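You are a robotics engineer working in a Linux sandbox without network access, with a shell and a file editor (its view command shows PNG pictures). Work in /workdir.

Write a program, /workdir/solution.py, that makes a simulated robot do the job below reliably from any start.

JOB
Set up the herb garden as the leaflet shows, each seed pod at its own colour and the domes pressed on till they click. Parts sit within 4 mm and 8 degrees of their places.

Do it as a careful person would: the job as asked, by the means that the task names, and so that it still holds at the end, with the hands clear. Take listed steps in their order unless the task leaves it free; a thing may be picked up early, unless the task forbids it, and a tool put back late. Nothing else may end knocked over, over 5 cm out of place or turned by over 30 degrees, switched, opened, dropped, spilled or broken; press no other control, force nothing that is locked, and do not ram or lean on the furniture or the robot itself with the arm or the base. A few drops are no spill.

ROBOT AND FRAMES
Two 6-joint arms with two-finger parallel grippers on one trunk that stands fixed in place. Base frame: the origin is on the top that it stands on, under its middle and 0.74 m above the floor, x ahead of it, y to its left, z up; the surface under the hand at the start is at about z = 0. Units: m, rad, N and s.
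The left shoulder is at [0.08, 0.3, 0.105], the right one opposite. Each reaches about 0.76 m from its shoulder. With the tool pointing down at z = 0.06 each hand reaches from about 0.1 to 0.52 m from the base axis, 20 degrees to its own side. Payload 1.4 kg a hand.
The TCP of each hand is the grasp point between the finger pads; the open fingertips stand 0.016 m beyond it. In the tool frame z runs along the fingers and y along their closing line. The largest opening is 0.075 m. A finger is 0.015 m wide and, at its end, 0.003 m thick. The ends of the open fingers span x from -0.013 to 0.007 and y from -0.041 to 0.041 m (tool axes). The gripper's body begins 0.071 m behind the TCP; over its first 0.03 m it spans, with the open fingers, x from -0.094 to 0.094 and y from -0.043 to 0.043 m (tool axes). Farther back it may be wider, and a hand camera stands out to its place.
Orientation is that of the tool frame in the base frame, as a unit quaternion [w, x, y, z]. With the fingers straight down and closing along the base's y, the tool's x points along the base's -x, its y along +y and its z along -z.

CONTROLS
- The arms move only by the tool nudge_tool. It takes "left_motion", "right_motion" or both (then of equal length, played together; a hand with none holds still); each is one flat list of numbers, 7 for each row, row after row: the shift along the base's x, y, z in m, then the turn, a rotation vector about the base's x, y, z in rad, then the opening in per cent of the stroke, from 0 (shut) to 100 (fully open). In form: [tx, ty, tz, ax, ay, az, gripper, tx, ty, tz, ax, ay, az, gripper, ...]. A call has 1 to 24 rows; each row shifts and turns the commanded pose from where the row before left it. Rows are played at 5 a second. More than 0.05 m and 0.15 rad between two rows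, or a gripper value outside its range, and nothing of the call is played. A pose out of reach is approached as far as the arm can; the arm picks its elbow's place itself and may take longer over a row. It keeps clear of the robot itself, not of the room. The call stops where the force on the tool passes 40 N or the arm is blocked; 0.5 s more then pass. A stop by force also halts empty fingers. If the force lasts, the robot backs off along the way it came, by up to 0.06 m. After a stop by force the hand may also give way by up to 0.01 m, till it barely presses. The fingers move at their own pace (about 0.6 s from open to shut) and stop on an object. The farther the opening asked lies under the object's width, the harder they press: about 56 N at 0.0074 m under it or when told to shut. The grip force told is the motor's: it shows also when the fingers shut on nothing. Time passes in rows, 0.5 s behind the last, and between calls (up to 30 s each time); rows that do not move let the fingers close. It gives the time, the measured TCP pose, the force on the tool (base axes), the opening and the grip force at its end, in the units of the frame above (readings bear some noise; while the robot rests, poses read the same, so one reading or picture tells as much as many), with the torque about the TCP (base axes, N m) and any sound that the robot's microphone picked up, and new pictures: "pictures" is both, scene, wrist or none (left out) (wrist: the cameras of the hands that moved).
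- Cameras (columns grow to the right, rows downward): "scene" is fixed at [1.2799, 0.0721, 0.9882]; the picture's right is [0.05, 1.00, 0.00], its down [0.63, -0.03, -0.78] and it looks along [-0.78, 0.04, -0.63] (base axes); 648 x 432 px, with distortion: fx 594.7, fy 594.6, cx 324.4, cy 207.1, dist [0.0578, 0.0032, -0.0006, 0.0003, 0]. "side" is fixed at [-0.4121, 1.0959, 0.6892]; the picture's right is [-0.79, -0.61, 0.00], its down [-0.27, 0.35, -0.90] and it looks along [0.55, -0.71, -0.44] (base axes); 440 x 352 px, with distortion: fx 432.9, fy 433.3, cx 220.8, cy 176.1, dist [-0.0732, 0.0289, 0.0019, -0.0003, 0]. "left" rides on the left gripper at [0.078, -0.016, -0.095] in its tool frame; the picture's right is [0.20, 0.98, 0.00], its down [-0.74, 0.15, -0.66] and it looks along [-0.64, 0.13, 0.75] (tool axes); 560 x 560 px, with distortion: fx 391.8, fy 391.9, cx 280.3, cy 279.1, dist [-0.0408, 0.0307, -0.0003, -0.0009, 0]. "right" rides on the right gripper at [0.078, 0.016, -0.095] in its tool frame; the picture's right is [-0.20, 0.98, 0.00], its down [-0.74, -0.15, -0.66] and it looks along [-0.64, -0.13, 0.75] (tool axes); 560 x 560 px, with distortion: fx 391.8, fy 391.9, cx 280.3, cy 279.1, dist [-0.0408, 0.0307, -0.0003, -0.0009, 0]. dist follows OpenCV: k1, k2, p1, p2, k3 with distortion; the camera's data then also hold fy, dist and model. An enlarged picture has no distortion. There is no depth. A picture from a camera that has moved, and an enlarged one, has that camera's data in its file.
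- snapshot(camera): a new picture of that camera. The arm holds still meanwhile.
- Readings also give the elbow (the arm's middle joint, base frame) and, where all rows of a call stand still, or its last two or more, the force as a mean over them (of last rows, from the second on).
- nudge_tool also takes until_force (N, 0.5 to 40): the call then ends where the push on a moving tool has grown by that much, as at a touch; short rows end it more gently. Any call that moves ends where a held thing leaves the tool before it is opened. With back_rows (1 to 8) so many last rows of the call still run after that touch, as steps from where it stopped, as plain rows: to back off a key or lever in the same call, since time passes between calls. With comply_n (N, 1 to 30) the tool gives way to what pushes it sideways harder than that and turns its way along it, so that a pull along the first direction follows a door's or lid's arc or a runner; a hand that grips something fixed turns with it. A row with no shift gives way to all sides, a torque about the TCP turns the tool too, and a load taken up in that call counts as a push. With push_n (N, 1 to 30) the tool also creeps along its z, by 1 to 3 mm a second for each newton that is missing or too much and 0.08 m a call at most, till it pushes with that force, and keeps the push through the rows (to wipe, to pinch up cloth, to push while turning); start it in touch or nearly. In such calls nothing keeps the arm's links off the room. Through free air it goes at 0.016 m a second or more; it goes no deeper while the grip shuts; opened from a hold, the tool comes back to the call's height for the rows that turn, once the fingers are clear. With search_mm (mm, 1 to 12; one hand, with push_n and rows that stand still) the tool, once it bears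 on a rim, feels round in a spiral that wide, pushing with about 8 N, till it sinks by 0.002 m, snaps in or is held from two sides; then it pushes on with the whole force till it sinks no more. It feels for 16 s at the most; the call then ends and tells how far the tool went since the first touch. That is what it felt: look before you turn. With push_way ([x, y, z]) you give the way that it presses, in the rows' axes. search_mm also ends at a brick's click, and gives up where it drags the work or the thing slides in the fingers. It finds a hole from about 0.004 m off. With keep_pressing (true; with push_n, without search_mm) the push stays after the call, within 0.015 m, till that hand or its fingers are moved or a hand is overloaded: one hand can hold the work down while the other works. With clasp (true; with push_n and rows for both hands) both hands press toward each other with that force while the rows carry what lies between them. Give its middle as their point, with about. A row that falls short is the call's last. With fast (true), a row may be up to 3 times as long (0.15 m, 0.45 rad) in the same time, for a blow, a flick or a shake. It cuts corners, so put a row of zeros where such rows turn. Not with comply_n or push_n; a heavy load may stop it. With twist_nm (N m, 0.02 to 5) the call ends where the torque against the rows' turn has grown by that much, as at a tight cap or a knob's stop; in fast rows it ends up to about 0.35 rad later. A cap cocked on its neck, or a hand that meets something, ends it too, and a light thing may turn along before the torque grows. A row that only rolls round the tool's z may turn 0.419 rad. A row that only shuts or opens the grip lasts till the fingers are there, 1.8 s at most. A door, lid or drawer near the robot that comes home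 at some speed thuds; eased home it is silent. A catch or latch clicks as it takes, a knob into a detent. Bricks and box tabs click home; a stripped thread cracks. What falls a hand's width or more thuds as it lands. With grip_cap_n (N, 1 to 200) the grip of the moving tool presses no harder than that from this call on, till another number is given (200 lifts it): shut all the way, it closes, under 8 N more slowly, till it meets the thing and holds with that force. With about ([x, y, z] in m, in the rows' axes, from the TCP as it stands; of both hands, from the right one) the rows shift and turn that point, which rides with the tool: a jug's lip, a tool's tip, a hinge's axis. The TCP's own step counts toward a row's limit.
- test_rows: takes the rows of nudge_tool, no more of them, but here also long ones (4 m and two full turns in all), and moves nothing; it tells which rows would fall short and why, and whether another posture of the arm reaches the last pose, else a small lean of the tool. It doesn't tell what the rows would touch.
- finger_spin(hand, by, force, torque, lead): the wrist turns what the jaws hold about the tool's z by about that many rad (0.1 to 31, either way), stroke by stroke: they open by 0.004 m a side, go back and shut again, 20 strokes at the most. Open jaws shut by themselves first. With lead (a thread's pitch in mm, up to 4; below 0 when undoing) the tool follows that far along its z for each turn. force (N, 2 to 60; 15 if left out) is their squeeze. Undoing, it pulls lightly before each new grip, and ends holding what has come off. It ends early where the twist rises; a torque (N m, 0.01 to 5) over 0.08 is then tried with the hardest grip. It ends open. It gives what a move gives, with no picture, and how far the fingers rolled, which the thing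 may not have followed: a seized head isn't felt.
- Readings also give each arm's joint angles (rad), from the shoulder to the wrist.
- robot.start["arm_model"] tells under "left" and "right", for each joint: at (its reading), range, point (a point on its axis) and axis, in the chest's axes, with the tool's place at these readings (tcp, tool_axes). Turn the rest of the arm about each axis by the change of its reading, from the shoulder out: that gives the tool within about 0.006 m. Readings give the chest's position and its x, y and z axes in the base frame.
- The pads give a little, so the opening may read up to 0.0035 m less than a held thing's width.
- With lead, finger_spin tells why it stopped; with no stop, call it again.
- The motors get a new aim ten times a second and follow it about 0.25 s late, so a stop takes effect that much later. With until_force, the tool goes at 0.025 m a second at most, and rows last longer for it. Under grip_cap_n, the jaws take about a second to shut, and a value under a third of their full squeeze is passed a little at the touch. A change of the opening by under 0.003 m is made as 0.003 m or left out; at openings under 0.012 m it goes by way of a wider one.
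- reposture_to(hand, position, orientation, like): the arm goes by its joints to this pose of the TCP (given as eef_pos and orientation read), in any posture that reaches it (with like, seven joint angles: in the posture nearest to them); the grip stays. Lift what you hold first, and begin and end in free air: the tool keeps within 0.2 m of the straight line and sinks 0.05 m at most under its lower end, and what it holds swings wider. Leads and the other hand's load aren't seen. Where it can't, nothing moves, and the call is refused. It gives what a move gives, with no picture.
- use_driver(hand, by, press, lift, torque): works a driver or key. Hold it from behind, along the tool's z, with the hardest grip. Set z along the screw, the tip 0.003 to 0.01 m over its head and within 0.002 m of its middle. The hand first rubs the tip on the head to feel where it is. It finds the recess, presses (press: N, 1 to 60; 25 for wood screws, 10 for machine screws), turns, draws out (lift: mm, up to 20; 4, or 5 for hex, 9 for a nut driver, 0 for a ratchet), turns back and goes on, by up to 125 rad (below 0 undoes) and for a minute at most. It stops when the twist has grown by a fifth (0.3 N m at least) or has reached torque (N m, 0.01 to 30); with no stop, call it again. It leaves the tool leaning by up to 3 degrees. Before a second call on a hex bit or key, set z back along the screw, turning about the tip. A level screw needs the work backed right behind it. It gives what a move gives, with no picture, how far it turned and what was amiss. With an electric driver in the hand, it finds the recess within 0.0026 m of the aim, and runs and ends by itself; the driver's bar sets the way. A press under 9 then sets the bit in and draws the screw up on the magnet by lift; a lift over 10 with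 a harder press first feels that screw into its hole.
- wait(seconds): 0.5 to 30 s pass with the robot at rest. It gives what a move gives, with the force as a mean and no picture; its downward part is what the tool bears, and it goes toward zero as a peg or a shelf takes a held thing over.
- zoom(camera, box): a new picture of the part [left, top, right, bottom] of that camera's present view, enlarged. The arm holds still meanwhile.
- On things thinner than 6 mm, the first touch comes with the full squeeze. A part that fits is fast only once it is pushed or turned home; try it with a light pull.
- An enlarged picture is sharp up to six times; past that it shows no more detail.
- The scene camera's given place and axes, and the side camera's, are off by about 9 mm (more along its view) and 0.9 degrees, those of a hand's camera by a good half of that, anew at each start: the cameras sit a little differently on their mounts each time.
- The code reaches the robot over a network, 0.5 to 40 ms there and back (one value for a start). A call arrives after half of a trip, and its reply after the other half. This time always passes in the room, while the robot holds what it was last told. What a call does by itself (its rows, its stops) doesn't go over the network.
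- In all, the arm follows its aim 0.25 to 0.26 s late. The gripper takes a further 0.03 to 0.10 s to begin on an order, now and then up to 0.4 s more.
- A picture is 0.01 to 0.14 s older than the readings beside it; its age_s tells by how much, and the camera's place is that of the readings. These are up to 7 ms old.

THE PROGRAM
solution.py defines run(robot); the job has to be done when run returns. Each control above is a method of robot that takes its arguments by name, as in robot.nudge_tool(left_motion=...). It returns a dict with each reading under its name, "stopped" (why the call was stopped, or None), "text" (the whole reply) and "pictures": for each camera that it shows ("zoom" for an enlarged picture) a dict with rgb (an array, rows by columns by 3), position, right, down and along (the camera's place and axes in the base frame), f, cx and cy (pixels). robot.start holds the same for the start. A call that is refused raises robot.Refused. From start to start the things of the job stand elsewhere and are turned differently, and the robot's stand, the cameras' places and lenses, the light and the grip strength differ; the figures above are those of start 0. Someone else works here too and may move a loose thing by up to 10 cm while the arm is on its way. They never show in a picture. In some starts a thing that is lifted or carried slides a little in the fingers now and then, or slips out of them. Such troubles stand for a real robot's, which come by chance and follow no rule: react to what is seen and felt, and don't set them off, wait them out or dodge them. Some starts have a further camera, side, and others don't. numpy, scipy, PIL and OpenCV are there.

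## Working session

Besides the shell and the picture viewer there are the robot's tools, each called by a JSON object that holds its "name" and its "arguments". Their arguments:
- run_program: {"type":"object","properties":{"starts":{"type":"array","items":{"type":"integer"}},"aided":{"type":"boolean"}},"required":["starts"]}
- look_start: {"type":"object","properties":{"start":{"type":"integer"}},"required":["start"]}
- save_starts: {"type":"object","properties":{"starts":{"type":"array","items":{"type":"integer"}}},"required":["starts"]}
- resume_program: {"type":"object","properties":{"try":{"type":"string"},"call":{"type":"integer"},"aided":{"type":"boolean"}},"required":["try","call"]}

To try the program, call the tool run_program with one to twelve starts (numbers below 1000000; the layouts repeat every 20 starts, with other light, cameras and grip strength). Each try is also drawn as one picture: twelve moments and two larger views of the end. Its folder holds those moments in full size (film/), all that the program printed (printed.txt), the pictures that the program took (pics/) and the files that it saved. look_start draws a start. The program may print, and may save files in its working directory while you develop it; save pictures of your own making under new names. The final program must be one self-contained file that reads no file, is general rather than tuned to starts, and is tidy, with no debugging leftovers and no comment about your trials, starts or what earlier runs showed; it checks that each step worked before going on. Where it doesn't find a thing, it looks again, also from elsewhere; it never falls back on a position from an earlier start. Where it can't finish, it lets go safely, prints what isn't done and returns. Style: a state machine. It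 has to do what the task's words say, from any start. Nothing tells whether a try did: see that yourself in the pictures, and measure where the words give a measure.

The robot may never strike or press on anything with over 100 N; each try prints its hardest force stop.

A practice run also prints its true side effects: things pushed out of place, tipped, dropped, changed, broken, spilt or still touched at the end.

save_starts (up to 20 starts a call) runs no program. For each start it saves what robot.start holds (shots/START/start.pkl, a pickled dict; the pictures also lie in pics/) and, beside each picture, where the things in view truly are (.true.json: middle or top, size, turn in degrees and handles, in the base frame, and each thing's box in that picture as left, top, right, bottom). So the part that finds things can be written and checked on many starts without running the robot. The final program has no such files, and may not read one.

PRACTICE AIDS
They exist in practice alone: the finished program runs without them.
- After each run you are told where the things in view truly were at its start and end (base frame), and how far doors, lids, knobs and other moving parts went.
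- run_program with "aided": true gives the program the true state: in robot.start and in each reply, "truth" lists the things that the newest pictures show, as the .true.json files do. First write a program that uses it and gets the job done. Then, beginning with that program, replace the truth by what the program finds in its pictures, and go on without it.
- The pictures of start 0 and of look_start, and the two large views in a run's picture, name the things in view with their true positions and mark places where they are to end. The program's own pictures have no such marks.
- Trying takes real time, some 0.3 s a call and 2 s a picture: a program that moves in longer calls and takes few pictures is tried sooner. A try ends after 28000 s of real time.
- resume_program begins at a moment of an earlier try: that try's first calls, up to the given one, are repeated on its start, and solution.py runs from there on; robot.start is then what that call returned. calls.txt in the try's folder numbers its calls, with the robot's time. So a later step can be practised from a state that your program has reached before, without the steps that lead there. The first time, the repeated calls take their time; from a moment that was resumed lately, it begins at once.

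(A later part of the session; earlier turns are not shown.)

```bash
cd /workdir && cat src/g_world.py
```

```text
# ----------------------------------------------------------------------------------------------
# Finding the things and keeping them in sight.

SURVEY_FLOOR = 0.16
WORK_AREA = np.array([0.12, -0.42, -2 * MM]), np.array([0.53, 0.7, 20 * MM])
# Where the left hand's camera looks, as x, y and roll; the right one mirrors it.
OUTLOOKS = ((0.33, 0.5, 60), (0.36, 0.3, 0), (0.28, 0.11, -90), (0.38, 0, -30), (0.24, -0.02, -30), (0.24, -0.17, -30))
WATCH_ROLL, WATCH_SLANT = 60 * DEG, 40 * DEG
MOST_SQUASH = 2.6 * MM
LONGEST_SLIDES = np.array([7, 7, 10]) * MM    # of the fingers on a part that they still hold, along its axes


class World:
    def __init__(self, robot):
        self.belief = Filter()
        self.rig = Rig(robot, self.belief)
        self.everything = [Thing(kind, spec.shape, Frame(self.belief, None, self.belief.add(np.eye(4), np.zeros(6))))
                           for kind, spec in KINDS.items() for _ in range(spec.count)]
        self.tank = next(thing for thing in self.everything if thing.kind == "tank")
        self.label_votes = np.zeros((len(POT_HOLES), len(POD_COLOURS)))
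        self.mirages = []    # kinds and places of what seemed a thing and was none
        self.bounds = ()     # two corners of where things have been seen on the table

    @property
    def things(self):
        """The things whose places are known."""
        lost = [thing.frame for thing in self.everything if not thing.found]
        return [thing for thing in self.everything if not any(thing.frame.hangs_on(frame) for frame in lost)]

    def on_tank(self, thing):
        return thing.frame.hangs_on(self.tank.frame)

    def lose(self, thing):
        thing.frame.hang_on(None)
        thing.shape, thing.found = KINDS[thing.kind].shape, False

    def taken(self):
        return Solids([(thing.frame.pose(), thing.shape) for thing in self.things])

    def note_bounds(self):
        points = [point for thing in self.things if thing.frame.parent is None for point in thing.points()]
        if points:
            self.bounds = np.min([*self.bounds, *points], axis=0), np.max([*self.bounds, *points], axis=0)

    def room(self, arm, without=None, floor=20 * MM, alone=True):
        """The room that an arm has; alone, that is, once the other one is parked."""
        other = self.rig.other(arm)
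        moving = [arm.hand] + ([without.frame] if without else [])
        things = [thing for thing in self.things if not any(thing.frame.hangs_on(frame) for frame in moving)]
        return Room(arm, things, other.placed_shapes(parking(other) if alone else other.joints), self.bounds or WORK_AREA, floor)

    def travel(self, arm, goal, **options):
        """Goes along a route; where a leg falls short, it makes up for that before the next one."""
        if margin(goal) < 0:
            raise Blocked
        legs = self.room(arm, alone=False, **options).route(goal)
        for leg in legs:
            self.rig.sweep(arm, *leg)
            if leg is not legs[-1] and np.linalg.norm((arm.hand.pose() - arm.tool_at(leg[-1]))[:3, 3]) > 8 * MM:
                self.rig.sweep(arm, leg[-1])

    def rise(self, arm, height):
        self.rig.sweep(arm, *self.room(arm).climb(arm.joints, height))

    def park(self, arm, **options):
        if not parked(arm):
            self.travel(arm, parking(arm), **options)

    def watch(self, arm, point):
        """Points an arm's camera at a place from the side, for as long as the other arm works there."""
        q = self.room(arm, floor=0.1, alone=False).lookout(point, 0.25, WATCH_ROLL * arm.side, WATCH_SLANT)
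        if q is not None:
            self.travel(arm, q)
            for each in self.rig.arms:
                self.belief.loosen(each.chain.link, np.full(6, 0.3 * DEG))

    def fit(self, view, things=None):
        things = self.things if things is None else things
        return Fit(self.belief, view, things, [thing for thing in self.things if thing not in things])

    def hold_on(self, thing):
        """The point of a thing that lies between the pads, or None if it is in no hand."""
        held = any(thing.frame.parent is arm.hand for arm in self.rig.arms)
        return apply(inverse(thing.frame.link.value), PAD) if held else None

    def loosen(self, thing, sigma):
        hold = self.hold_on(thing)
        self.belief.loosen(thing.frame.link, sigma, pivot=np.zeros(3) if hold is None else hold)

    def observe(self, view, *wanted):
        """Fits all things to a view. Wanted ones that fit poorly are also sought somewhat farther off."""
        before, holds = self.belief.state(), {thing: self.hold_on(thing) for thing in wanted}
        fit = self.fit(view)
        for thing, scale in itertools.product(wanted, (1, 2.2)):
            spec, held = KINDS[thing.kind], holds[thing] is not None
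            if fit.share(thing) and fit.support(thing) < spec.convincing:
                first = self.belief.state()
                self.belief.restore(before)
                self.loosen(thing, scale * spec.doubt(held, thing.frame.parent is None))
                loosened, second = self.belief.state(), self.fit(view)
                likely = not held or np.linalg.norm((self.hold_on(thing) - holds[thing]) / LONGEST_SLIDES) < 1
                if likely and second.support(thing) > max(fit.support(thing) + 0.08, min(0.9 * spec.convincing, 0.52)):
                    fit, before = second, loosened
                else:
                    self.belief.restore(first)
        for thing, sight in fit.seen.items():
            if thing.kind == "deck":
                self.read_labels(sight)
        return fit

    def measure_squash(self, arm, thing, width):
        """Finds how far the grip has just squashed a thing. Narrower than its shape, it would seem to have moved off."""
        def distance():
            return np.linalg.norm((thing.frame.pose() - arm.camera.pose())[:3, 3])

        view, before, start, whole = self.rig.view(arm), self.belief.state(), distance(), KINDS[thing.kind].shape
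        axis, options = unit(thing.frame.link.value[1, :3] * [1, 1, 0]), []
        for share in np.arange(0, MOST_SQUASH / width, 0.003):
            thing.shape = whole.squashed(axis, share)
            support = self.fit(view, [thing]).support(thing)
            options.append((abs(distance() - start) / (20 * MM) - support, share))
            self.belief.restore(before)
        thing.shape = whole.squashed(axis, min(options)[1])

    def read_labels(self, sight):
        layers = DIRECTIONS + np.array([COLOUR_NAMES.index(colour) for colour in POD_COLOURS])
        for spot, pixel in zip(sight.spots_shown, sight.pixels[len(sight.shown):]):
            if sight.thing.shape.colours[spot] == "label":
                hole = np.abs(np.array(POT_HOLES)[:, 1] * MM - sight.thing.shape.spots[spot, 1]).argmin()
                self.label_votes[hole] += sight.view.evidence(layers, pixel, 1.0)

    def label_colours(self):
        """The colours of the deck's labels, hole by hole."""
        votes = self.label_votes / np.maximum(self.label_votes.sum(1, keepdims=True), 1)
        return [POD_COLOURS[k] for k in linear_sum_assignment(-votes)[1]]

    def calibrate(self, arm):
        """Finds from the fingers in its picture how the hand's camera sits and what colour cast it has."""
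        view = self.rig.view(arm)
        Fit(self.belief, view, [Thing("gripper", gripper_shape(arm.width), arm.hand)])
        grey = np.median(view.rgb[2::4, 2::4][view.covered], axis=0) + 1
        arm.balance = GRIPPER_GREY * grey.mean() / grey

    @contextlib.contextmanager
    def glance(self, arm, point, distance, roll, floor=SURVEY_FLOOR):
        """Points the hand's camera at a place and gives a list with the view, which is empty if it can't get there."""
        q, views = self.room(arm, floor=floor).lookout(point, distance, roll), []
        if q is not None:
            self.park(self.rig.other(arm), floor=floor)
            self.travel(arm, q, floor=floor)
            views.append(self.rig.view(arm, keep=True))
        try:
            yield views
        finally:
            for view in views:
                self.belief.remove(view.camera.parent.link)

    def outlooks(self):
        return [(arm, np.array([x, y * arm.side, 0.03]), 0.36, roll * arm.side * DEG)
                for arm in self.rig.arms for x, y, roll in OUTLOOKS if y * arm.side > WORK_AREA[0][1]]

    def survey(self):
        """Looks the table over from above with both hands and finds what things these views show."""
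        for arm in self.rig.arms:
            self.rise(arm, 0.22)
            self.rig.sweep(arm, parking(arm))
            self.calibrate(arm)
        with contextlib.ExitStack() as glances:
            views = [view for outlook in self.outlooks() for view in glances.enter_context(self.glance(*outlook))]
            for kind in KINDS:
                self.discover(kind, views)

    def search(self, enough, near, hints, fallen):
        """Looks for the missing things, first around a place and then everywhere, until enough are found.

        hints are rows of a thing, a frame and a pose in it where that thing may well be.
        Things of the fallen kinds are also sought lying down."""
        tops = [thing.points()[:, 2].max() for thing in self.everything if self.on_tank(thing) and not self.tank.found]
        floor = max([SURVEY_FLOOR] + tops)
        arms = sorted(self.rig.arms, key=lambda arm: np.linalg.norm(arm.foot.pose()[:3, 3] - near) + 0.2 * bool(arm.held))
        outlooks = [(arm, near, 0.3, RANDOM.choice((-60, 0, 60)) * DEG) for arm in (arms[0], *arms)]
        outlooks += sorted(self.outlooks(), key=lambda outlook: np.linalg.norm(outlook[1] - near))
        for outlook in outlooks:
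            with self.glance(*outlook, floor) as views:
                for view in views:
                    self.review(view)
                    self.follow_up(hints, view)
                new = [thing for kind in KINDS for thing in self.discover(kind, views)]
                new += [thing for kind in fallen for thing in self.discover(kind, views, fallen=True)]
            for thing in new:
                self.confirm(thing, (outlook[0], self.rig.other(outlook[0])), floor)
            if views and enough():
                return
        self.mirages.clear()

    def follow_up(self, hints, view):
        for thing, parent, local in hints:
            middle = apply((parent.pose() if parent else np.eye(4)) @ local, thing.shape.extent()[0])
            if not thing.found and self.free_for(thing, middle):
                self.adopt(thing, parent, local, view, [view])

    def inspect(self, thing, arms, floor=0.1):
        """How well a look from a new side, by the first arm that gets one, bears a thing out; None if there is none."""
        for arm in arms:
            distance, roll = 0.16 + 1.5 * thing.shape.extent()[1], RANDOM.choice((-60, 60)) * DEG
            with self.glance(arm, thing.middle(), distance, roll, floor) as views:
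                for fit in [self.observe(view, thing) for view in views]:
                    if fit.share(thing) > 0.2:
                        return fit.support(thing)
        return None

    def confirm(self, thing, arms, floor):
        """Forgets a thing that one view has shown if a view from elsewhere does not bear it out."""
        middle, support = thing.middle(), self.inspect(thing, arms, floor)
        if support is not None and support < 0.8 * KINDS[thing.kind].convincing:
            self.mirages.append((thing.kind, middle))
            self.lose(thing)
            thing.frame.put(None, np.eye(4), np.zeros(6))

    def free_for(self, thing, middle):
        """Whether no other thing of its kind is known to be at this place."""
        return all(np.linalg.norm(other.middle() - middle) > 20 * MM for other in self.things if other.kind == thing.kind)

    def review(self, view):
        """Gives up the loose things that a view should show plainly and does not."""
        fit = self.observe(view)
        for thing in fit.missed:
            if thing.frame.parent is None and fit.share(thing) > 0.5:
                self.lose(thing)

    def discover(self, kind, views, fallen=False):
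        """Scans views for the missing things of a kind. Takes up and returns those that all the views bear out."""
        spec, taken = KINDS[kind], self.taken()
        missing = [thing for thing in self.everything if thing.kind == kind and not thing.found]
        candidates, new, tries = [], [], 6 + 2 * len(missing)
        for view, (rest, low, high) in itertools.product(views, self.haunts(kind, fallen) if missing else ()):
            scan = Scan(spec.shape, view, rest, spec.headings if abs(rest[2, 2]) > 0.99 else 2 * np.pi)
            candidates += [(score, inverse(view.camera.pose()) @ place, view, rest, (low[2] + high[2]) / 2)
                           for score, place in scan.best(low, high, taken, 2 + len(missing))]
        for _, seen, view, *resting in sorted(candidates, key=lambda item: -item[0]):
            middle = apply(view.camera.pose() @ seen, spec.shape.extent()[0])
            refuted = any(other == kind and np.linalg.norm(place - middle) < 12 * MM for other, place in self.mirages)
            if len(new) < len(missing) and tries and not refuted and self.taken().distance(middle[None])[0] > 4 * MM:
                tries -= 1
                if self.adopt(missing[len(new)], view.camera, seen, view, views, resting):
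                    new.append(missing[len(new)])
        return new

    def haunts(self, kind, fallen):
        """Rows of an attitude in which a kind of thing may rest and two corners of where it may do so."""
        spec, (low, high) = KINDS[kind], np.array(WORK_AREA)
        if spec.large:
            low[2] = high[2] = 0 if kind == "tank" else 12 * MM
        if not fallen:
            return [(np.eye(4), low, high)]
        rows = [(rest, low, high) for rest in spec.rests()]
        for deck in self.things:
            if deck.kind == "deck" and self.on_tank(deck) and not spec.large:
                corners = deck.points().min(0), deck.points().max(0)
                corners[0][2], corners[1][2] = deck.frame.pose()[2, 3] + np.array([2, 12]) * MM
                rows += [(rest, *corners) for rest in (np.eye(4), *spec.rests())]
        return rows

    def adopt(self, thing, parent, local, first, views, resting=None):
        """Takes a thing up at a pose in some frame, if a first view and then the others bear that out.

        resting is its attitude and the height of what it rests on."""
        belief, spec, frame, before = self.belief, KINDS[thing.kind], thing.frame, self.belief.state()
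        tilt = 3 if resting or spec.large else 6
        frame.put(parent, local, spread(7 if resting else 3, (tilt, tilt, 4 if spec.headings else 0.1)))
        frame.hang_on(None)
        if resting:
            rest, height = resting
            place = frame.pose() @ inverse(rest)
            level = pose((*place[:2, 3], height), rot(Z, heading(place))) @ rest
            tilt = 0.4 if rest[2, 2] > 0.99 else 3
            frame.pin(None, level, spread((99, 99, 0.5 if thing is self.tank else 7), (tilt, tilt, 99)), rest)
        thing.found, evidence = True, []
        for view in sorted(views, key=lambda view: view is not first):
            fit = self.fit(view, [thing])
            if view is first and fit.support(thing) < spec.convincing:
                break
            evidence.append(fit.share(thing) * np.array([1, fit.support(thing), fit.tint(thing)]))
        share, support, tint = sum(evidence, np.zeros(3))
        thing.found = share > 0.35 and support > 0.7 * spec.convincing * share and tint > 0.2 * share
        if not thing.found:
            belief.restore(before)
        return thing.found
```

```bash
cd /workdir && sed -n 1,270p src/h_job.py
```

```text
# ----------------------------------------------------------------------------------------------
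# The job.

MOST_SETBACKS = 10
MOST_PUSHES = 3
SEATED = 3 * MM            # the height over its seat up to which a part needs no push
NEARLY_SEATED = 4.5 * MM
ARM_GIVE = 3 * MM          # by which the readings overstate how deep a fingertip has pushed
TILTS = (45 * DEG, 75 * DEG)    # of the fingers against a part's axis: the most that is good, and that will do
SET_DOWN_FORCE = 5
CLICK_FORCES = (10, 16, 21, 26)
DOME_AIMS = [rot(Z, k * 138 * DEG) @ X * (0.8 * MM if k > 1 else 0) for k in range(9)]
WIGGLES = (0, 1.4 * MM, 2 * MM)


class State(Enum):
    SURVEY = auto()     # find the things
    CHOOSE = auto()     # take the leaflet's next step and plan it
    FIND = auto()       # look for what is missing
    REACH = auto()      # bring the fingers round the part
    GRASP = auto()      # shut them and lift
    CARRY = auto()      # take the part over its seat
    ALIGN = auto()      # line it up
    INSERT = auto()     # lower it home
    SLIP_ON = auto()    # work a dome over its collar
    RELEASE = auto()    # let go and back off
    CHECK = auto()      # see whether it sits
    PRESS = auto()      # push it home from above
    RECOVER = auto()    # get clear after a trouble
    FINISH = auto()     # clear the hands and tell what is not done
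    DONE = auto()


@dataclass(eq=False)
class Step:
    """One part of the leaflet: it goes to a seat on the part of an earlier step."""
    kind: str
    base: "Step" = None
    seat: tuple = (0, 0, 0)
    label: int = None         # a pod goes by the colour of this label
    part: Thing = None        # once it sits
    clicked: bool = False
    staged: bool = False      # whether it has been set down on the way
    pushes: int = 0           # with a fingertip, since the part was put in
    setbacks: int = 0

    def local(self, turn=0.0):
        return pose(np.array(self.seat) * MM, rot(Z, turn))

    def place(self):
        return self.base.part.frame.pose() @ self.local()

    def misfit(self, part):
        """How far a part lies to the side of the seat, how far above it, and how far it is turned."""
        spec, offset = KINDS[self.kind], inverse(self.place()) @ part.frame.pose()
        turn = abs(heading(offset)) if spec.headings else 0.0
        return np.linalg.norm(apply(offset, spec.depth * MM * Z)[:2]), offset[2, 3], max(lean(offset), turn)

    def entered_by(self, part):
        """Whether a part is so placed that a push from above may take it home."""
        spec, (aside, height, turn) = KINDS[self.kind], self.misfit(part)
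        return aside < 5 * MM and turn < 7 * DEG and -5 * MM < height < (spec.snug if spec.clicks else spec.depth + 2) * MM


def leaflet():
    tank = Step("tank")
    deck = Step("deck", tank, (0, 0, 66))
    pots = [Step("pot", deck, (*hole, -36.3)) for hole in POT_HOLES]
    post = Step("post", tank, (*SOCKET, 65.5))
    return [tank, Step("pump", tank, (*CRADLE, 7)), deck, Step("gauge", deck, (*GAUGE_HOLE, -44.2)), *pots,
            *(Step("pod", pot, (0, 0, 4), label) for label, pot in enumerate(pots)),
            *(Step("dome", pot, (0, 0, 46.3)) for pot in pots), post, Step("lamp", post, (0, 0, 116))]


def shows_grille(sight, side):
    """Whether a long face of the pump shows the bars of its grille."""
    across = np.linspace(-13, 13, 53)
    points = np.array([[(15 * side, y, z) for y in across] for z in (10, 14, 18)]) * MM
    light = cv2.remap(sight.view.tones[..., 0], sight.pixels_of(points).astype(np.float32), None, cv2.INTER_LINEAR).mean(0)
    return abs((light - light.mean()) @ np.exp(2j * np.pi * across / 4.1)) / len(across) > 0.015


class Job:
    def __init__(self, robot):
        self.world = World(robot)
        self.rig, self.belief = self.world.rig, self.world.belief
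        self.steps = leaflet()
        self.step, self.arm = self.steps[0], self.rig.arms[0]
        self.part = self.plan = self.trouble = None
        self.origin = None              # where the part last rested on the table
        self.base = self.goal = None    # it is on its way to this pose on this thing, or on the table
        self.spots = []                 # flat places where a part may be set down

    def run(self):
        state = State.SURVEY
        while state is not State.DONE:
            state = self.advance(state)

    def advance(self, state):
        clicks = self.rig.clicks
        try:
            following = getattr(self, state.name.lower())()
        except Trouble as trouble:
            self.trouble = trouble
            self.step.setbacks += 1
            following = State.RECOVER if self.step.setbacks < MOST_SETBACKS + 4 else State.FINISH
        if self.rig.clicks > clicks and self.spec.clicks and state in (State.SLIP_ON, State.PRESS):
            self.step.clicked = True
        return following

    # What the states share.

    @property
    def spec(self):
        return KINDS[self.step.kind]

    def loose_parts(self):
        used = [step.part for step in self.steps]
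        return [thing for thing in self.world.things if thing.kind == self.step.kind and thing not in used]

    def all_at_hand(self):
        return self.world.tank.found and bool(self.loose_parts())

    def target(self):
        return self.base.frame.pose() @ self.goal if self.base else self.goal

    def grasping(self, distance):
        """The tool's pose at a distance behind its grip on the part."""
        return backed(self.part.frame.pose() @ self.plan.tool, distance)

    def seating(self, height):
        """The tool's pose with the held part at a height over its goal."""
        return raised(self.target(), height) @ inverse(self.part.frame.link.value)

    def height(self):
        return self.step.misfit(self.part)[1]

    def pads(self):
        return apply(self.arm.hand.pose(), PAD)

    def slide(self):
        """How far the pads are from where they were meant to hold the part."""
        return np.linalg.norm(self.pads() - apply(self.grasping(0), PAD))

    def unsettle(self, thing, shift_mm, turn_deg):
        """Allows for a thing having been pushed a little."""
        spin = turn_deg if KINDS[thing.kind].headings else 0
        self.world.loosen(thing, spread(shift_mm, (turn_deg, turn_deg, spin)))

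    def look(self, may_be_hidden=False):
        """Takes pictures with the arms that are at work. They have to show the part and, near its seat, the garden."""
        world, part, other = self.world, self.part, self.rig.other(self.arm)
        near = self.base and np.linalg.norm((self.target() - part.frame.pose())[:2, 3]) < 40 * MM
        fits = [world.observe(self.rig.view(arm), part, *([world.tank] if near else []))
                for arm in ([self.arm] if parked(other) else [self.arm, other])]
        seen = {thing for fit in fits for thing in fit.seen}
        if near and any(fit.share(world.tank) > 0.15 for fit in fits) and not any(map(world.on_tank, seen - {part})):
            raise Unseen(world.tank)
        if part not in seen and (not may_be_hidden or any(fit.lacks(part) for fit in fits)):
            raise Unseen(part)
        return next((fit for fit in fits[::-1] if part in fit.seen), fits[-1])

    def servo(self, goal, onward, point, tolerance):
        """Corrects and looks until a point of the tool is in line with its goal. Returns by how much it is still off."""
        for count in itertools.count():
            tool, hand = goal(), self.arm.hand.pose()
            miss = apply(hand, point) - apply(tool, point)
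            aside, askew = np.linalg.norm(np.cross(miss, onward)), np.linalg.norm(rotvec((inverse(tool) @ hand)[:3, :3]))
            if count == 3 or (aside < tolerance * (1 + count / 4) and abs(miss @ onward) < 3 * MM and askew < 1.2 * DEG):
                return aside
            self.rig.settle(self.arm, tool, onward, point, 0.7 * tolerance)
            self.look(may_be_hidden=True)

    def put_back(self):
        self.base, self.goal = None, self.origin
        return State.CARRY

    def let_go(self):
        arm, part, level = self.arm, self.part, self.part.frame.pose()[2, 3]
        self.rig.ease(arm)
        arm.held, part.shape = None, self.spec.shape
        part.frame.hang_on(self.base and self.base.frame)
        part.frame.link.value = raised(part.frame.link.value, min(level - part.frame.pose()[2, 3], 0))
        self.unsettle(part, (1, 1, 1.5), 1.5)
        self.rig.open_to(arm, self.plan.grip.width * MM + PLAY)
        self.rig.withdraw(arm, backed(arm.hand.pose(), STANDOFF))

    # The states.

    def survey(self):
        self.world.survey()
        self.spots = [thing.frame.pose()[:3, 3] for thing in self.world.things if thing.kind == "dome"]
        return State.CHOOSE

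    def choose(self):
        self.world.note_bounds()
        for step in self.steps:
            if step.part and not step.part.found:
                step.part = None
        step = next((step for step in self.steps if step.part is None), None)
        if step is None or step.setbacks >= MOST_SETBACKS:
            return State.FINISH
        if step is not self.step:
            self.step, self.part, self.origin, self.trouble = step, None, None, None
        if step.label is not None:
            step.kind = self.world.label_colours()[step.label] + " pod"
        if not self.all_at_hand():
            return State.FIND
        if step.base is None:
            step.part = self.world.tank
            return State.CHOOSE
        parts = sorted(self.loose_parts(), key=lambda thing: np.linalg.norm((thing.frame.pose() - step.place())[:3, 3]))
        if step.entered_by(parts[0]) and (step.pushes < MOST_PUSHES or step.clicked):
            self.part, self.base, self.goal = parts[0], step.base.part, step.local()
            self.part.frame.hang_on(self.base.frame)
            return State.CHECK
        for steepest, self.base, self.part in itertools.product(TILTS, (step.base.part, None), parts):
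            self.plan = self.plan_move(steepest)
            if self.plan:
                self.arm = self.plan.arm
                self.goal = inverse(self.base.frame.pose()) @ self.plan.goal if self.base else self.plan.goal
                return State.REACH
        step.setbacks += 3
        return State.FIND

    def plan_move(self, steepest):
        """Plans the part's way to its seat or, with no base, to where it can be taken anew."""
        spec, start, place = self.spec, self.part.frame.pose(), self.step.place()
        rooms = [self.world.room(arm, self.part, self.part.points()[:, 2].min()) for arm in self.rig.arms]
        if self.base:
            return plan_transfer(rooms, spec, start, place, spec.hover * MM, steepest, whim=float(self.step.setbacks > 1))
        here = np.r_[apply(start, np.array(spec.grips[0].point) * MM)[:2], rooms[0].floor]
        spots = [here] if spec.flat or lean(start) > 45 * DEG else self.spots
        return plan_staging(rooms, spec, start, place, spots, steepest)

    def find(self):
        lost = [thing.middle() for thing in (self.world.tank, self.part, *self.world.everything)
                if thing and not thing.found and thing.kind in ("tank", self.step.kind)]
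        near = next(place for place in (*lost, *self.spots, np.mean(WORK_AREA, 0)) if place[0] > WORK_AREA[0][0])
        hints = [(thing, None, thing.frame.pose()) for thing in self.world.everything]
        if self.step.base and self.world.tank.found:
            hints += [(thing, self.step.base.part.frame, raised(self.step.local(), height * MM))
                      for thing in self.world.everything if thing.kind == self.step.kind for height in {0, self.spec.snug}]
        fallen = [self.step.kind] if isinstance(self.trouble, Slipped) or self.step.setbacks >= 3 else []
        self.world.search(self.all_at_hand, near * [1, 1, 0.5], hints, fallen)
        if not self.all_at_hand():
            self.step.setbacks += 3
        if self.arm.held:
            return State.CARRY if self.world.tank.found else self.put_back()
        return State.CHOOSE

    def reach(self):
        arm, part, planned = self.arm, self.part, self.part.frame.pose()
        self.world.park(self.rig.other(arm))
        arm.opening = self.plan.grip.width * MM + PLAY
        self.world.travel(arm, arm.joints_for(self.grasping(STANDOFF)))
        sight = self.look().seen[part]
        facing = unit(inverse(sight.relative())[:3, 3])[0]
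        if part.kind == "pump" and abs(facing) > 0.3 and shows_grille(sight, np.sign(facing)) != (facing < 0):
            part.frame.turn_round()
        moved = log(inverse(planned) @ part.frame.pose())
        if np.linalg.norm(moved[:3]) > 20 * MM or np.linalg.norm(moved[3:]) > 12 * DEG:
            self.step.setbacks += 1
            return State.CHOOSE
        onward = self.grasping(0)[:3, 2]
        self.servo(lambda: self.grasping(STANDOFF), onward, PAD, 3 * MM)
        self.rig.glide(arm, self.grasping(0))
        self.look()
        if self.servo(lambda: self.grasping(0), onward, PAD, 2 * MM) > 4.5 * MM:
            raise Blocked
```

```bash
cd /workdir && sed -n 271,520p src/h_job.py
```

```text
        return State.GRASP

    def grasp(self):
        arm, part, step, width = self.arm, self.part, self.step, self.plan.grip.width * MM
        if self.origin is None or not self.world.on_tank(part):
            self.origin = part.frame.pose()
        part.frame.hang_on(arm.hand)
        self.rig.open_to(arm, 0, self.spec.squeeze)
        self.unsettle(part, 1.5, 1.5)
        if self.spec.gives:
            self.world.measure_squash(arm, part, width)
        self.look(may_be_hidden=True)
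        if not width - 4.5 * MM < arm.width < width + 1.5 * MM or self.slide() > 6.5 * MM:
            raise Blocked
        arm.held, arm.least_width = part, min(0.6 * arm.width, arm.width - 3 * MM)
        step.clicked, step.pushes = False, 0
        if self.base and self.spec.clicks and step.misfit(part)[0] < 8 * MM:
            self.goal = step.local(heading(inverse(step.place()) @ part.frame.pose()))
            return State.SLIP_ON
        self.rig.withdraw(arm, raised(arm.hand.pose(), LIFT))
        self.unsettle(part, 0.7, 1.5)
        self.look(may_be_hidden=True)
        return State.CARRY

    def carry(self):
        arm, goal = self.arm, self.goal
        for turn in filter(self.spec.turnable, np.array([0, 15, -15, 30, -30, 60, -60, 180, 0]) * DEG):
            self.goal = goal @ pose(rotation=rot(Z, turn))
            reachable = min(margin(arm.joints_for(self.seating(height))) for height in (0, self.plan.hover)) > 0.02
            if reachable:
                break
        if self.base and (not reachable or self.step.setbacks >= MOST_SETBACKS):
            return self.put_back()
        self.world.park(self.rig.other(arm))
        self.world.travel(arm, arm.joints_for(self.seating(self.plan.hover)))
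        self.unsettle(self.part, 0.5, 1)
        if self.base and self.spec.hides_seat:
            self.world.watch(self.rig.other(arm), self.target()[:3, 3])
        return State.ALIGN

    def align(self):
        in_hole = self.base or (not self.spec.flat and self.goal[2, 3] < 10 * MM)
        entry, tolerance = ((self.spec.depth + 5) * MM, 0.9 * MM) if in_hole else (6 * MM, 4 * MM)
        if self.look().lacks(self.base) and not self.spec.clicks:
            if self.world.observe(self.rig.view(self.arm), self.base).lacks(self.base):
                raise Unseen(self.base)
        self.servo(lambda: self.seating(max(self.plan.hover, entry)), -Z, self.part.frame.link.value[:3, 3], tolerance + 1.6 * MM)
        if self.base and self.spec.clicks:
            return State.SLIP_ON
        self.poise(entry, tolerance)
        return State.INSERT

    def poise(self, height, tolerance):
        self.rig.glide(self.arm, self.seating(height))
        self.unsettle(self.part, 0.3, 0.3)
        self.look(may_be_hidden=True)
        self.servo(lambda: self.seating(height), -Z, self.part.frame.link.value[:3, 3], tolerance)

    def slip_on(self):
        """Lowers a dome over its collar, and aims a little to the side where it keeps catching on the rim.

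        Once it has touched, it is levelled as it rises and is not lifted by much, since it might take its pot along."""
        arm, spec, goal = self.arm, self.spec, self.goal
        for aim in DOME_AIMS:
            self.goal = goal @ pose(aim)
            self.poise((spec.depth + 5) * MM, 0.9 * MM)
            self.rig.lower(arm, self.seating(3 * MM))
            if self.sunk() < (spec.snug - 1) * MM and self.step.entered_by(self.part):
                self.push(spec.push)
                return State.RELEASE
            self.rig.ease(arm)
        self.poise((spec.depth + 5) * MM, 2 * MM)
        self.step.setbacks += 2
        return self.put_back()

    def insert(self):
        arm, spec, step = self.arm, self.spec, self.step
        if not self.base:
            self.rig.lower(arm, self.seating(2 * MM))
            self.rig.press(arm, SET_DOWN_FORCE)
            step.setbacks += step.staged
            step.staged = True
            return State.RELEASE
        for radius in WIGGLES:
            if radius:
                self.wiggle(radius)
            self.rig.lower(arm, self.seating(2 * MM))
            if self.sunk() < (spec.depth - 5) * MM:
                if self.push_home():
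                    return State.RELEASE
                break
        step.setbacks += 1
        self.rig.ease(arm)
        self.rig.withdraw(arm, raised(arm.hand.pose(), (spec.depth + 10) * MM - self.height()))
        self.unsettle(self.part, 1, 1.5)
        return State.CARRY

    def push_home(self):
        """Pushes a held part that has entered its seat. Returns whether it may then be let go."""
        spec, step = self.spec, self.step
        for force in (spec.push,) if spec.snug else (spec.push, min(spec.push + 10, spec.squeeze)):
            self.push(force)
            if self.sunk() < NEARLY_SEATED:
                break
        aside, height, _ = step.misfit(self.part)
        if spec.snug:
            return height < spec.snug * MM and aside < max(1.5 * MM, (spec.depth * MM - height) / 2)
        return (aside < 12 * MM and abs(height) < NEARLY_SEATED) or (step.setbacks and step.entered_by(self.part))

    def push(self, force):
        """Presses the held part down and eases off. Its seat guides it while the soft arm gives way to the side."""
        arm, frame, level = self.arm, self.part.frame, self.pads()[2]
        frame.hang_on(self.base.frame)
        try:
            self.rig.press(arm, force)
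            frame.link.value = raised(frame.link.value, -np.clip(level - self.pads()[2], 0, max(self.height(), 0)))
            self.rig.ease(arm)
        finally:
            frame.hang_on(arm.hand)

    def wiggle(self, radius):
        """Leads the part round in small circles while it sinks past the rim of its seat."""
        shares = np.linspace(0, 1, 22)
        heights = (self.spec.depth + 1 - 5 * shares) * MM
        offsets = [rot(Z, 7 * np.pi * share) @ X * radius * min(1.3 - 0.6 * share, 8 - 8 * share) for share in shares]
        path = [self.arm.joints_for(pose(offset) @ self.seating(height)) for offset, height in zip(offsets, heights)]
        if min(map(margin, path)) > 0:
            self.rig.follow(self.arm, path)

    def sunk(self):
        """How high the held part still is after a push, which may have slid the fingers along it."""
        part = self.part
        self.unsettle(part, (0.7, 0.7, 2), 1)
        if 0 < -self.height() < LONGEST_SLIDES[2]:
            part.frame.link.value = part.frame.link.value @ pose(-self.height() * Z)
        if not KINDS[self.base.kind].large:
            self.unsettle(self.base, (1, 1, 0), 0.5)
        self.look(may_be_hidden=True)
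        return self.height()

    def release(self):
        self.let_go()
        if not self.base:
            self.unsettle(self.part, 1, 3)
            self.part.frame.pin(None, self.goal, spread(99, (1, 1, 99)), pose(rotation=self.goal[:3, :3]))
        elif self.spec.clicks:
            self.part.frame.put(self.base.frame, raised(self.goal, 3 * MM), spread((1.2, 1.2, 4), (5, 5, 0)))
        return State.CHECK

    def check(self):
        step, part = self.step, self.part
        if step.clicked:
            step.part = part
            part.frame.put(self.base.frame, step.local(), spread(0.7, (1, 1, 0)))
            return State.CHOOSE
        support = self.look(may_be_hidden=True).support(part)
        if not self.base:
            return State.CHOOSE
        doubtful = support < 0.8 * self.spec.convincing or not step.entered_by(part)
        if doubtful or (self.height() > SEATED and not self.spec.clicks):
            self.unsettle(part, 1.5, 2)
            support = self.world.inspect(part, (self.arm, self.rig.other(self.arm))) or support
        if not support:
            raise Unseen(part)
        low = self.height() < (NEARLY_SEATED if step.pushes == MOST_PUSHES else SEATED)
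        if self.spec.clicks:
            pushed_enough = step.pushes == MOST_PUSHES and step.setbacks > 2
        else:
            pushed_enough = step.pushes or not self.spec.snug
        if step.entered_by(part) and low and pushed_enough:
            step.part = part
            part.frame.pin(self.base.frame, step.local(heading(part.frame.link.value)), spread((2, 2, 0.5), (1, 1, 99)))
            return State.CHOOSE
        if step.entered_by(part) and step.pushes < MOST_PUSHES:
            return State.PRESS
        step.setbacks += 1
        return State.CHOOSE

    def press(self):
        part, clicks = self.part, self.rig.clicks
        top = np.array(self.spec.top) * MM
        self.step.pushes += 1
        arm, rotation = plan_press([self.world.room(arm) for arm in self.rig.arms], apply(part.frame.pose(), top))
        self.arm = arm

        def over(height):
            return pose(apply(part.frame.pose(), top) + height * Z, rotation) @ pose(-FINGERTIP)

        self.world.park(self.rig.other(arm))
        self.world.travel(arm, arm.joints_for(over(25 * MM)))
        self.rig.open_to(arm, 0, 10)
        self.look()
        self.servo(lambda: over(10 * MM), -Z, FINGERTIP, 1.5 * MM)
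        self.rig.lower(arm, over(2 * MM))
        for force in CLICK_FORCES if self.spec.clicks else (self.spec.push + 4 * self.step.pushes,):
            self.rig.press(arm, force)
            if self.rig.clicks > clicks or np.linalg.norm((over(0) - arm.hand.pose())[:2, 3]) > 6 * MM:
                break
        sunk = np.clip((over(0) - arm.hand.pose())[2, 3] - ARM_GIVE, 0, max(self.height(), 0))
        part.frame.link.value = raised(part.frame.link.value, -sunk)
        self.rig.ease(arm)
        self.rig.withdraw(arm, raised(arm.hand.pose(), 25 * MM))
        self.unsettle(part, (1, 1, 3), 3)
        return State.CHECK

    def recover(self):
        arm, part, trouble = self.arm, self.part, self.trouble
        unseen = trouble.args[0] if isinstance(trouble, Unseen) else None
        if isinstance(trouble, Slipped):
            arm.held = None
            self.world.lose(part)
        self.rig.ease(arm)
        if arm.held and unseen is part and not self.base:
            self.rig.lower(arm, self.seating(0))
            return State.RELEASE
        if part and part.frame.parent is arm.hand and not arm.held:
            self.base = None
            self.let_go()
        elif arm.opening and not arm.held:
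            self.rig.withdraw(arm, backed(arm.hand.pose(), STANDOFF / 2))
        self.world.rise(arm, max(arm.hand.pose()[2, 3] + 40 * MM, 0.2))
        if unseen and unseen is not arm.held:
            self.world.lose(unseen)
        if arm.held and unseen and unseen is not self.world.tank:
            return self.put_back()
        return State.FIND

    def finish(self):
        with contextlib.suppress(Trouble):
            if self.arm.held:
                self.base = None
                self.rig.lower(self.arm, raised(self.arm.hand.pose(), -self.part.points()[:, 2].min()))
                self.rig.press(self.arm, 4)
                self.let_go()
        for arm in self.rig.arms:
            with contextlib.suppress(Trouble):
                self.world.park(arm)
        left = [step.kind for step in self.steps if step.part is None or (KINDS[step.kind].clicks and not step.clicked)]
        print("Not done: " + ", ".join(left) if left else "The herb garden is set up.")
        return State.DONE


def run(robot):
    Job(robot).run()
```

```bash
cd /workdir && ls dev sv runs && cat dev/lib.py dev/sv.py dev/sv2.py dev/t5.py dev/t6.py mk.sh
```

```text
dev:
Ws.pkl
col.py
cover.py
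creep.py
crop.py
ctl1.py
ctl2.py
d1.py
domes.py
e1.py
e2.py
e3.py
e4.py
e5.py
ed.py
err.py
fing.pkl
fing.py
fit0.py
fit1.py
fit2.py
fit3.py
hook.py
k0.py
k1.py
kin.py
lampfit.py
lib.py
loads.py
log.py
mod0.py
mot0.py
mot1.py
ortho.py
p1.py
p2.py
par.json
pic.py
r1.py
raw.py
replay.py
sheet.py
show.py
sub.py
sum.py
sv.py
sv2.py
t.py
t10.py
t11.py
t12.py
t2.py
t3.py
t4.py
t5.py
t6.py
t7.py
t8.py
t9.py
tr8.py
tr9.py
views.pkl
vis0.py
wb.py
wid.py
x1.py
x10.py
x11.py
x2.py
x3.py
x4.py
x5.py
x6.py
x7.py
x8.py
x9.py

runs:
002_start13
003_start11
004_start11
005_start11
006_start1
006_start6
007_start2
007_start5
008_start5
009_start10
009_start4
010_start24
010_start30
010_start37
011_start1
012_start1
013_start1
014_start1
015_start1
016_start1
017_start1
018_start3
019_start3
020_start25
020_start46
021_start12
021_start14
021_start25
021_start46
021_start7
021_start8
022_start14
023_start14
024_start1
024_start10
024_start2
024_start4
024_start5
024_start6
025_start0
025_start15
025_start16
025_start9
026_start0
026_start15
026_start17
026_start18
026_start19
026_start9
027_start0
027_start15
027_start17
028_start0
028_start15
028_start17
028_start18
028_start19
028_start3
028_start7
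028_start9
029_start0
029_start15
029_start18
029_start3
030_start10
030_start15
030_start18
030_start3
030_start7
031_start101
031_start104
031_start108
031_start112
031_start114
031_start116
032_start101
032_start108
032_start112
032_start114
032_start116
033_start101
033_start108
033_start112
033_start114
033_start116
034_start122
034_start125
034_start126
034_start131
034_start132
034_start133
035_start140
035_start143
035_start147
035_start149
035_start150
035_start155
036_start112
036_start147
036_start150
036_start155
037_start147
038_start147

sv:
031_start101.pkl
031_start104.pkl
031_start108.pkl
031_start112.pkl
031_start114.pkl
031_start116.pkl
034_start122.pkl
034_start125.pkl
034_start126.pkl
034_start131.pkl
034_start132.pkl
034_start133.pkl
035_start140.pkl
035_start143.pkl
import sys,glob,pickle,json,time
sys.path.insert(0,'/workdir/dev')
from sheet import sheet
for _f in sorted(glob.glob('/workdir/src/*.py')): exec(compile(open(_f).read(),_f,'exec'))
exec(open('/workdir/dev/hook.py').read())
def drawfit(fit,scale=1,flip=None):
    im=cv2.resize(fit.view.rgb,None,fx=scale,fy=scale,interpolation=cv2.INTER_CUBIC)
    for group,c in((fit.seen,(0,255,0)),(fit.missed,(255,0,0))):
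        for s in group.values():
            for u,n in zip((s.pixels+.5)*scale-.5,s.normals):
                t=n[::-1]*[1,-1]*1.5; cv2.line(im,tuple(((u-t)*16).round().astype(int)),tuple(((u+t)*16).round().astype(int)),c,1,cv2.LINE_AA,4)
    return im[::-1,::-1] if (im.shape[0]==im.shape[1] if flip is None else flip) else im
def report(fit):
    return ' '.join(f"{'' if g is fit.seen else '!'}{t.kind.split()[0]}:{s.support()[0]:.2f}/{s.support()[1]:.1f}/{s.share:.1f}" for g in(fit.seen,fit.missed) for t,s in g.items())
def xyzh(T): return np.r_[T[:3,3]*1e3,heading(T)/DEG].round().astype(int)
class Fake:
    def __init__(s,start): s.start=pickle.load(open(f'/workdir/shots/{start}/start.pkl','rb'))
exec(open('/workdir/dev/lib.py').read())
from pic import pictures, picture
import re
class Replay:
    def __init__(s, run):
        st=int(run.split('start')[1]); s.start=pickle.load(open(f'/workdir/shots/{st%20}/start.pkl','rb')); s.Refused=KeyError
    def snapshot(s, camera): return {'pictures':{camera:s.pic}}
def survey_views(run):
    log=open(f'/workdir/runs/{run}/log.txt').read(); end=int(re.search(r'CHOOSE n=(\d+)',log).group(1))
    mot=[json.loads(l) for l in open(f'/workdir/runs/{run}/mot.txt')]
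    r=Replay(run); w=World(r); views=[]; cal=set()
    for a in w.rig.arms: a.chain.joints=np.array(next(m for m in mot if m['arm']==a.name)['q0'])
    for n,f in pictures(run).items():
        if n>end: break
        for a in w.rig.arms:
            ms=[m for m in mot if m['arm']==a.name and m['n']<n]
            if ms: a.chain.joints=np.array(ms[-1]['q'])
        a=next(a for a in w.rig.arms if a.name in f.split('/')[-1]); r.pic=picture(f)
        if a not in cal: cal.add(a); w.calibrate(a)
        else: views.append(w.rig.view(a,keep=True)); views[-1].name=a.name[0]+str(n)
    return w,views
def listing(w): return ' | '.join(f"{t.kind} {xyzh(t.frame.pose())}" for t in w.things)
if __name__=='__main__':
    for run in sys.argv[1:]:
        w,views=survey_views(run); t0=time.time()
        _fit=World.fit
        def fit(self,view,things=None):
            f=_fit(self,view,things)
            if report(f) and os.environ.get('V'): print('   ',view.name,report(f))
            return f
        World.fit=fit
        for kind in KINDS:
            new=w.discover(kind,views)
            if os.environ.get('V'): print(kind,[xyzh(t.frame.pose()) for t in new])
        World.fit=_fit
        print(run,'%.0fs'%(time.time()-t0),len(w.things),listing(w))
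        for v in views: print('  ',v.name,report(w.fit(v)))
exec(open('/workdir/dev/sv.py').read().split("if __name__")[0])
import collections
for run in sys.argv[1:]:
    w,views=survey_views(run); t0=time.time()
    for kind in KINDS: w.discover(kind,views)
    odd=[f"{t.kind}{xyzh(t.frame.pose())}" for t in w.things if not KINDS[t.kind].large and min(abs(t.frame.pose()[0,3]-x) for x in {'dome':(.235,),'pot':(.385,)}.get(t.kind,(.309,) if 'pod' in t.kind else (.463,)))>.014]
    print(run,'%.0fs'%(time.time()-t0),len(w.things),'missing',[t.kind for t in w.everything if not t.found],'odd',odd,flush=True)
exec(open('/workdir/dev/sv.py').read().split("if __name__")[0])
w,views=survey_views(sys.argv[1])
A=World.adopt; pics=[]
def ad(self,thing,parent,local,first,views,resting=None):
    if thing.kind!='post': return A(self,thing,parent,local,first,views,resting)
    F=self.fit; log_=[]
    def f(view,things=None):
        r=F(view,things); log_.append('%d:%.2f/%.1f'%(views.index(view),r.support(thing),r.share(thing)))
        if r.share(thing): pics.append(drawfit(r))
        return r
    self.fit=f; st=self.belief.state(); p=xyzh(parent.pose()@local); r=A(self,thing,parent,local,first,views,resting); del self.fit
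    print(p,xyzh(thing.frame.pose()),r,log_); thing.found=False; self.belief.restore(st); return False
World.adopt=ad
B=Scan.best
def b(self,*a):
    r=B(self,*a)
    if self.shape is KINDS['post'].shape: print('scan',views.index(self.view),[('%.2f'%s,xyzh(p).tolist()) for s,p in r])
    return r
Scan.best=b
for kind in KINDS: w.discover(kind,views)
pics=pics[:6]
while len(pics)%3: pics.append(0*pics[0])
cv2.imwrite('pics/a.png',np.vstack([np.hstack(pics[k:k+3]) for k in range(0,len(pics),3)])[:,:,::-1])
exec(open('/workdir/dev/sv.py').read().split("if __name__")[0])
os.makedirs('/workdir/sv',exist_ok=True)
for d in sorted(glob.glob('/workdir/runs/03[145]_*')):
    run=os.path.basename(d)
    if os.path.exists(f'/workdir/sv/{run}.pkl'): continue
    w,views=survey_views(run)
    for kind in KINDS:
        if kind!='post': w.discover(kind,views)
    pickle.dump((w,views),open(f'/workdir/sv/{run}.pkl','wb')); print(run,len(w.things),flush=True)
#!/bin/bash
# usage: mk.sh 'dict(...)' [extra.py]
cd /workdir
{ cat src/*.py dev/hook.py; sed "s|^_cfg = CFG|_cfg = $1|" dev/log.py; [ -n "$2" ] && cat $2; } > solution.py
python -c "import ast;ast.parse(open('solution.py').read())"
```

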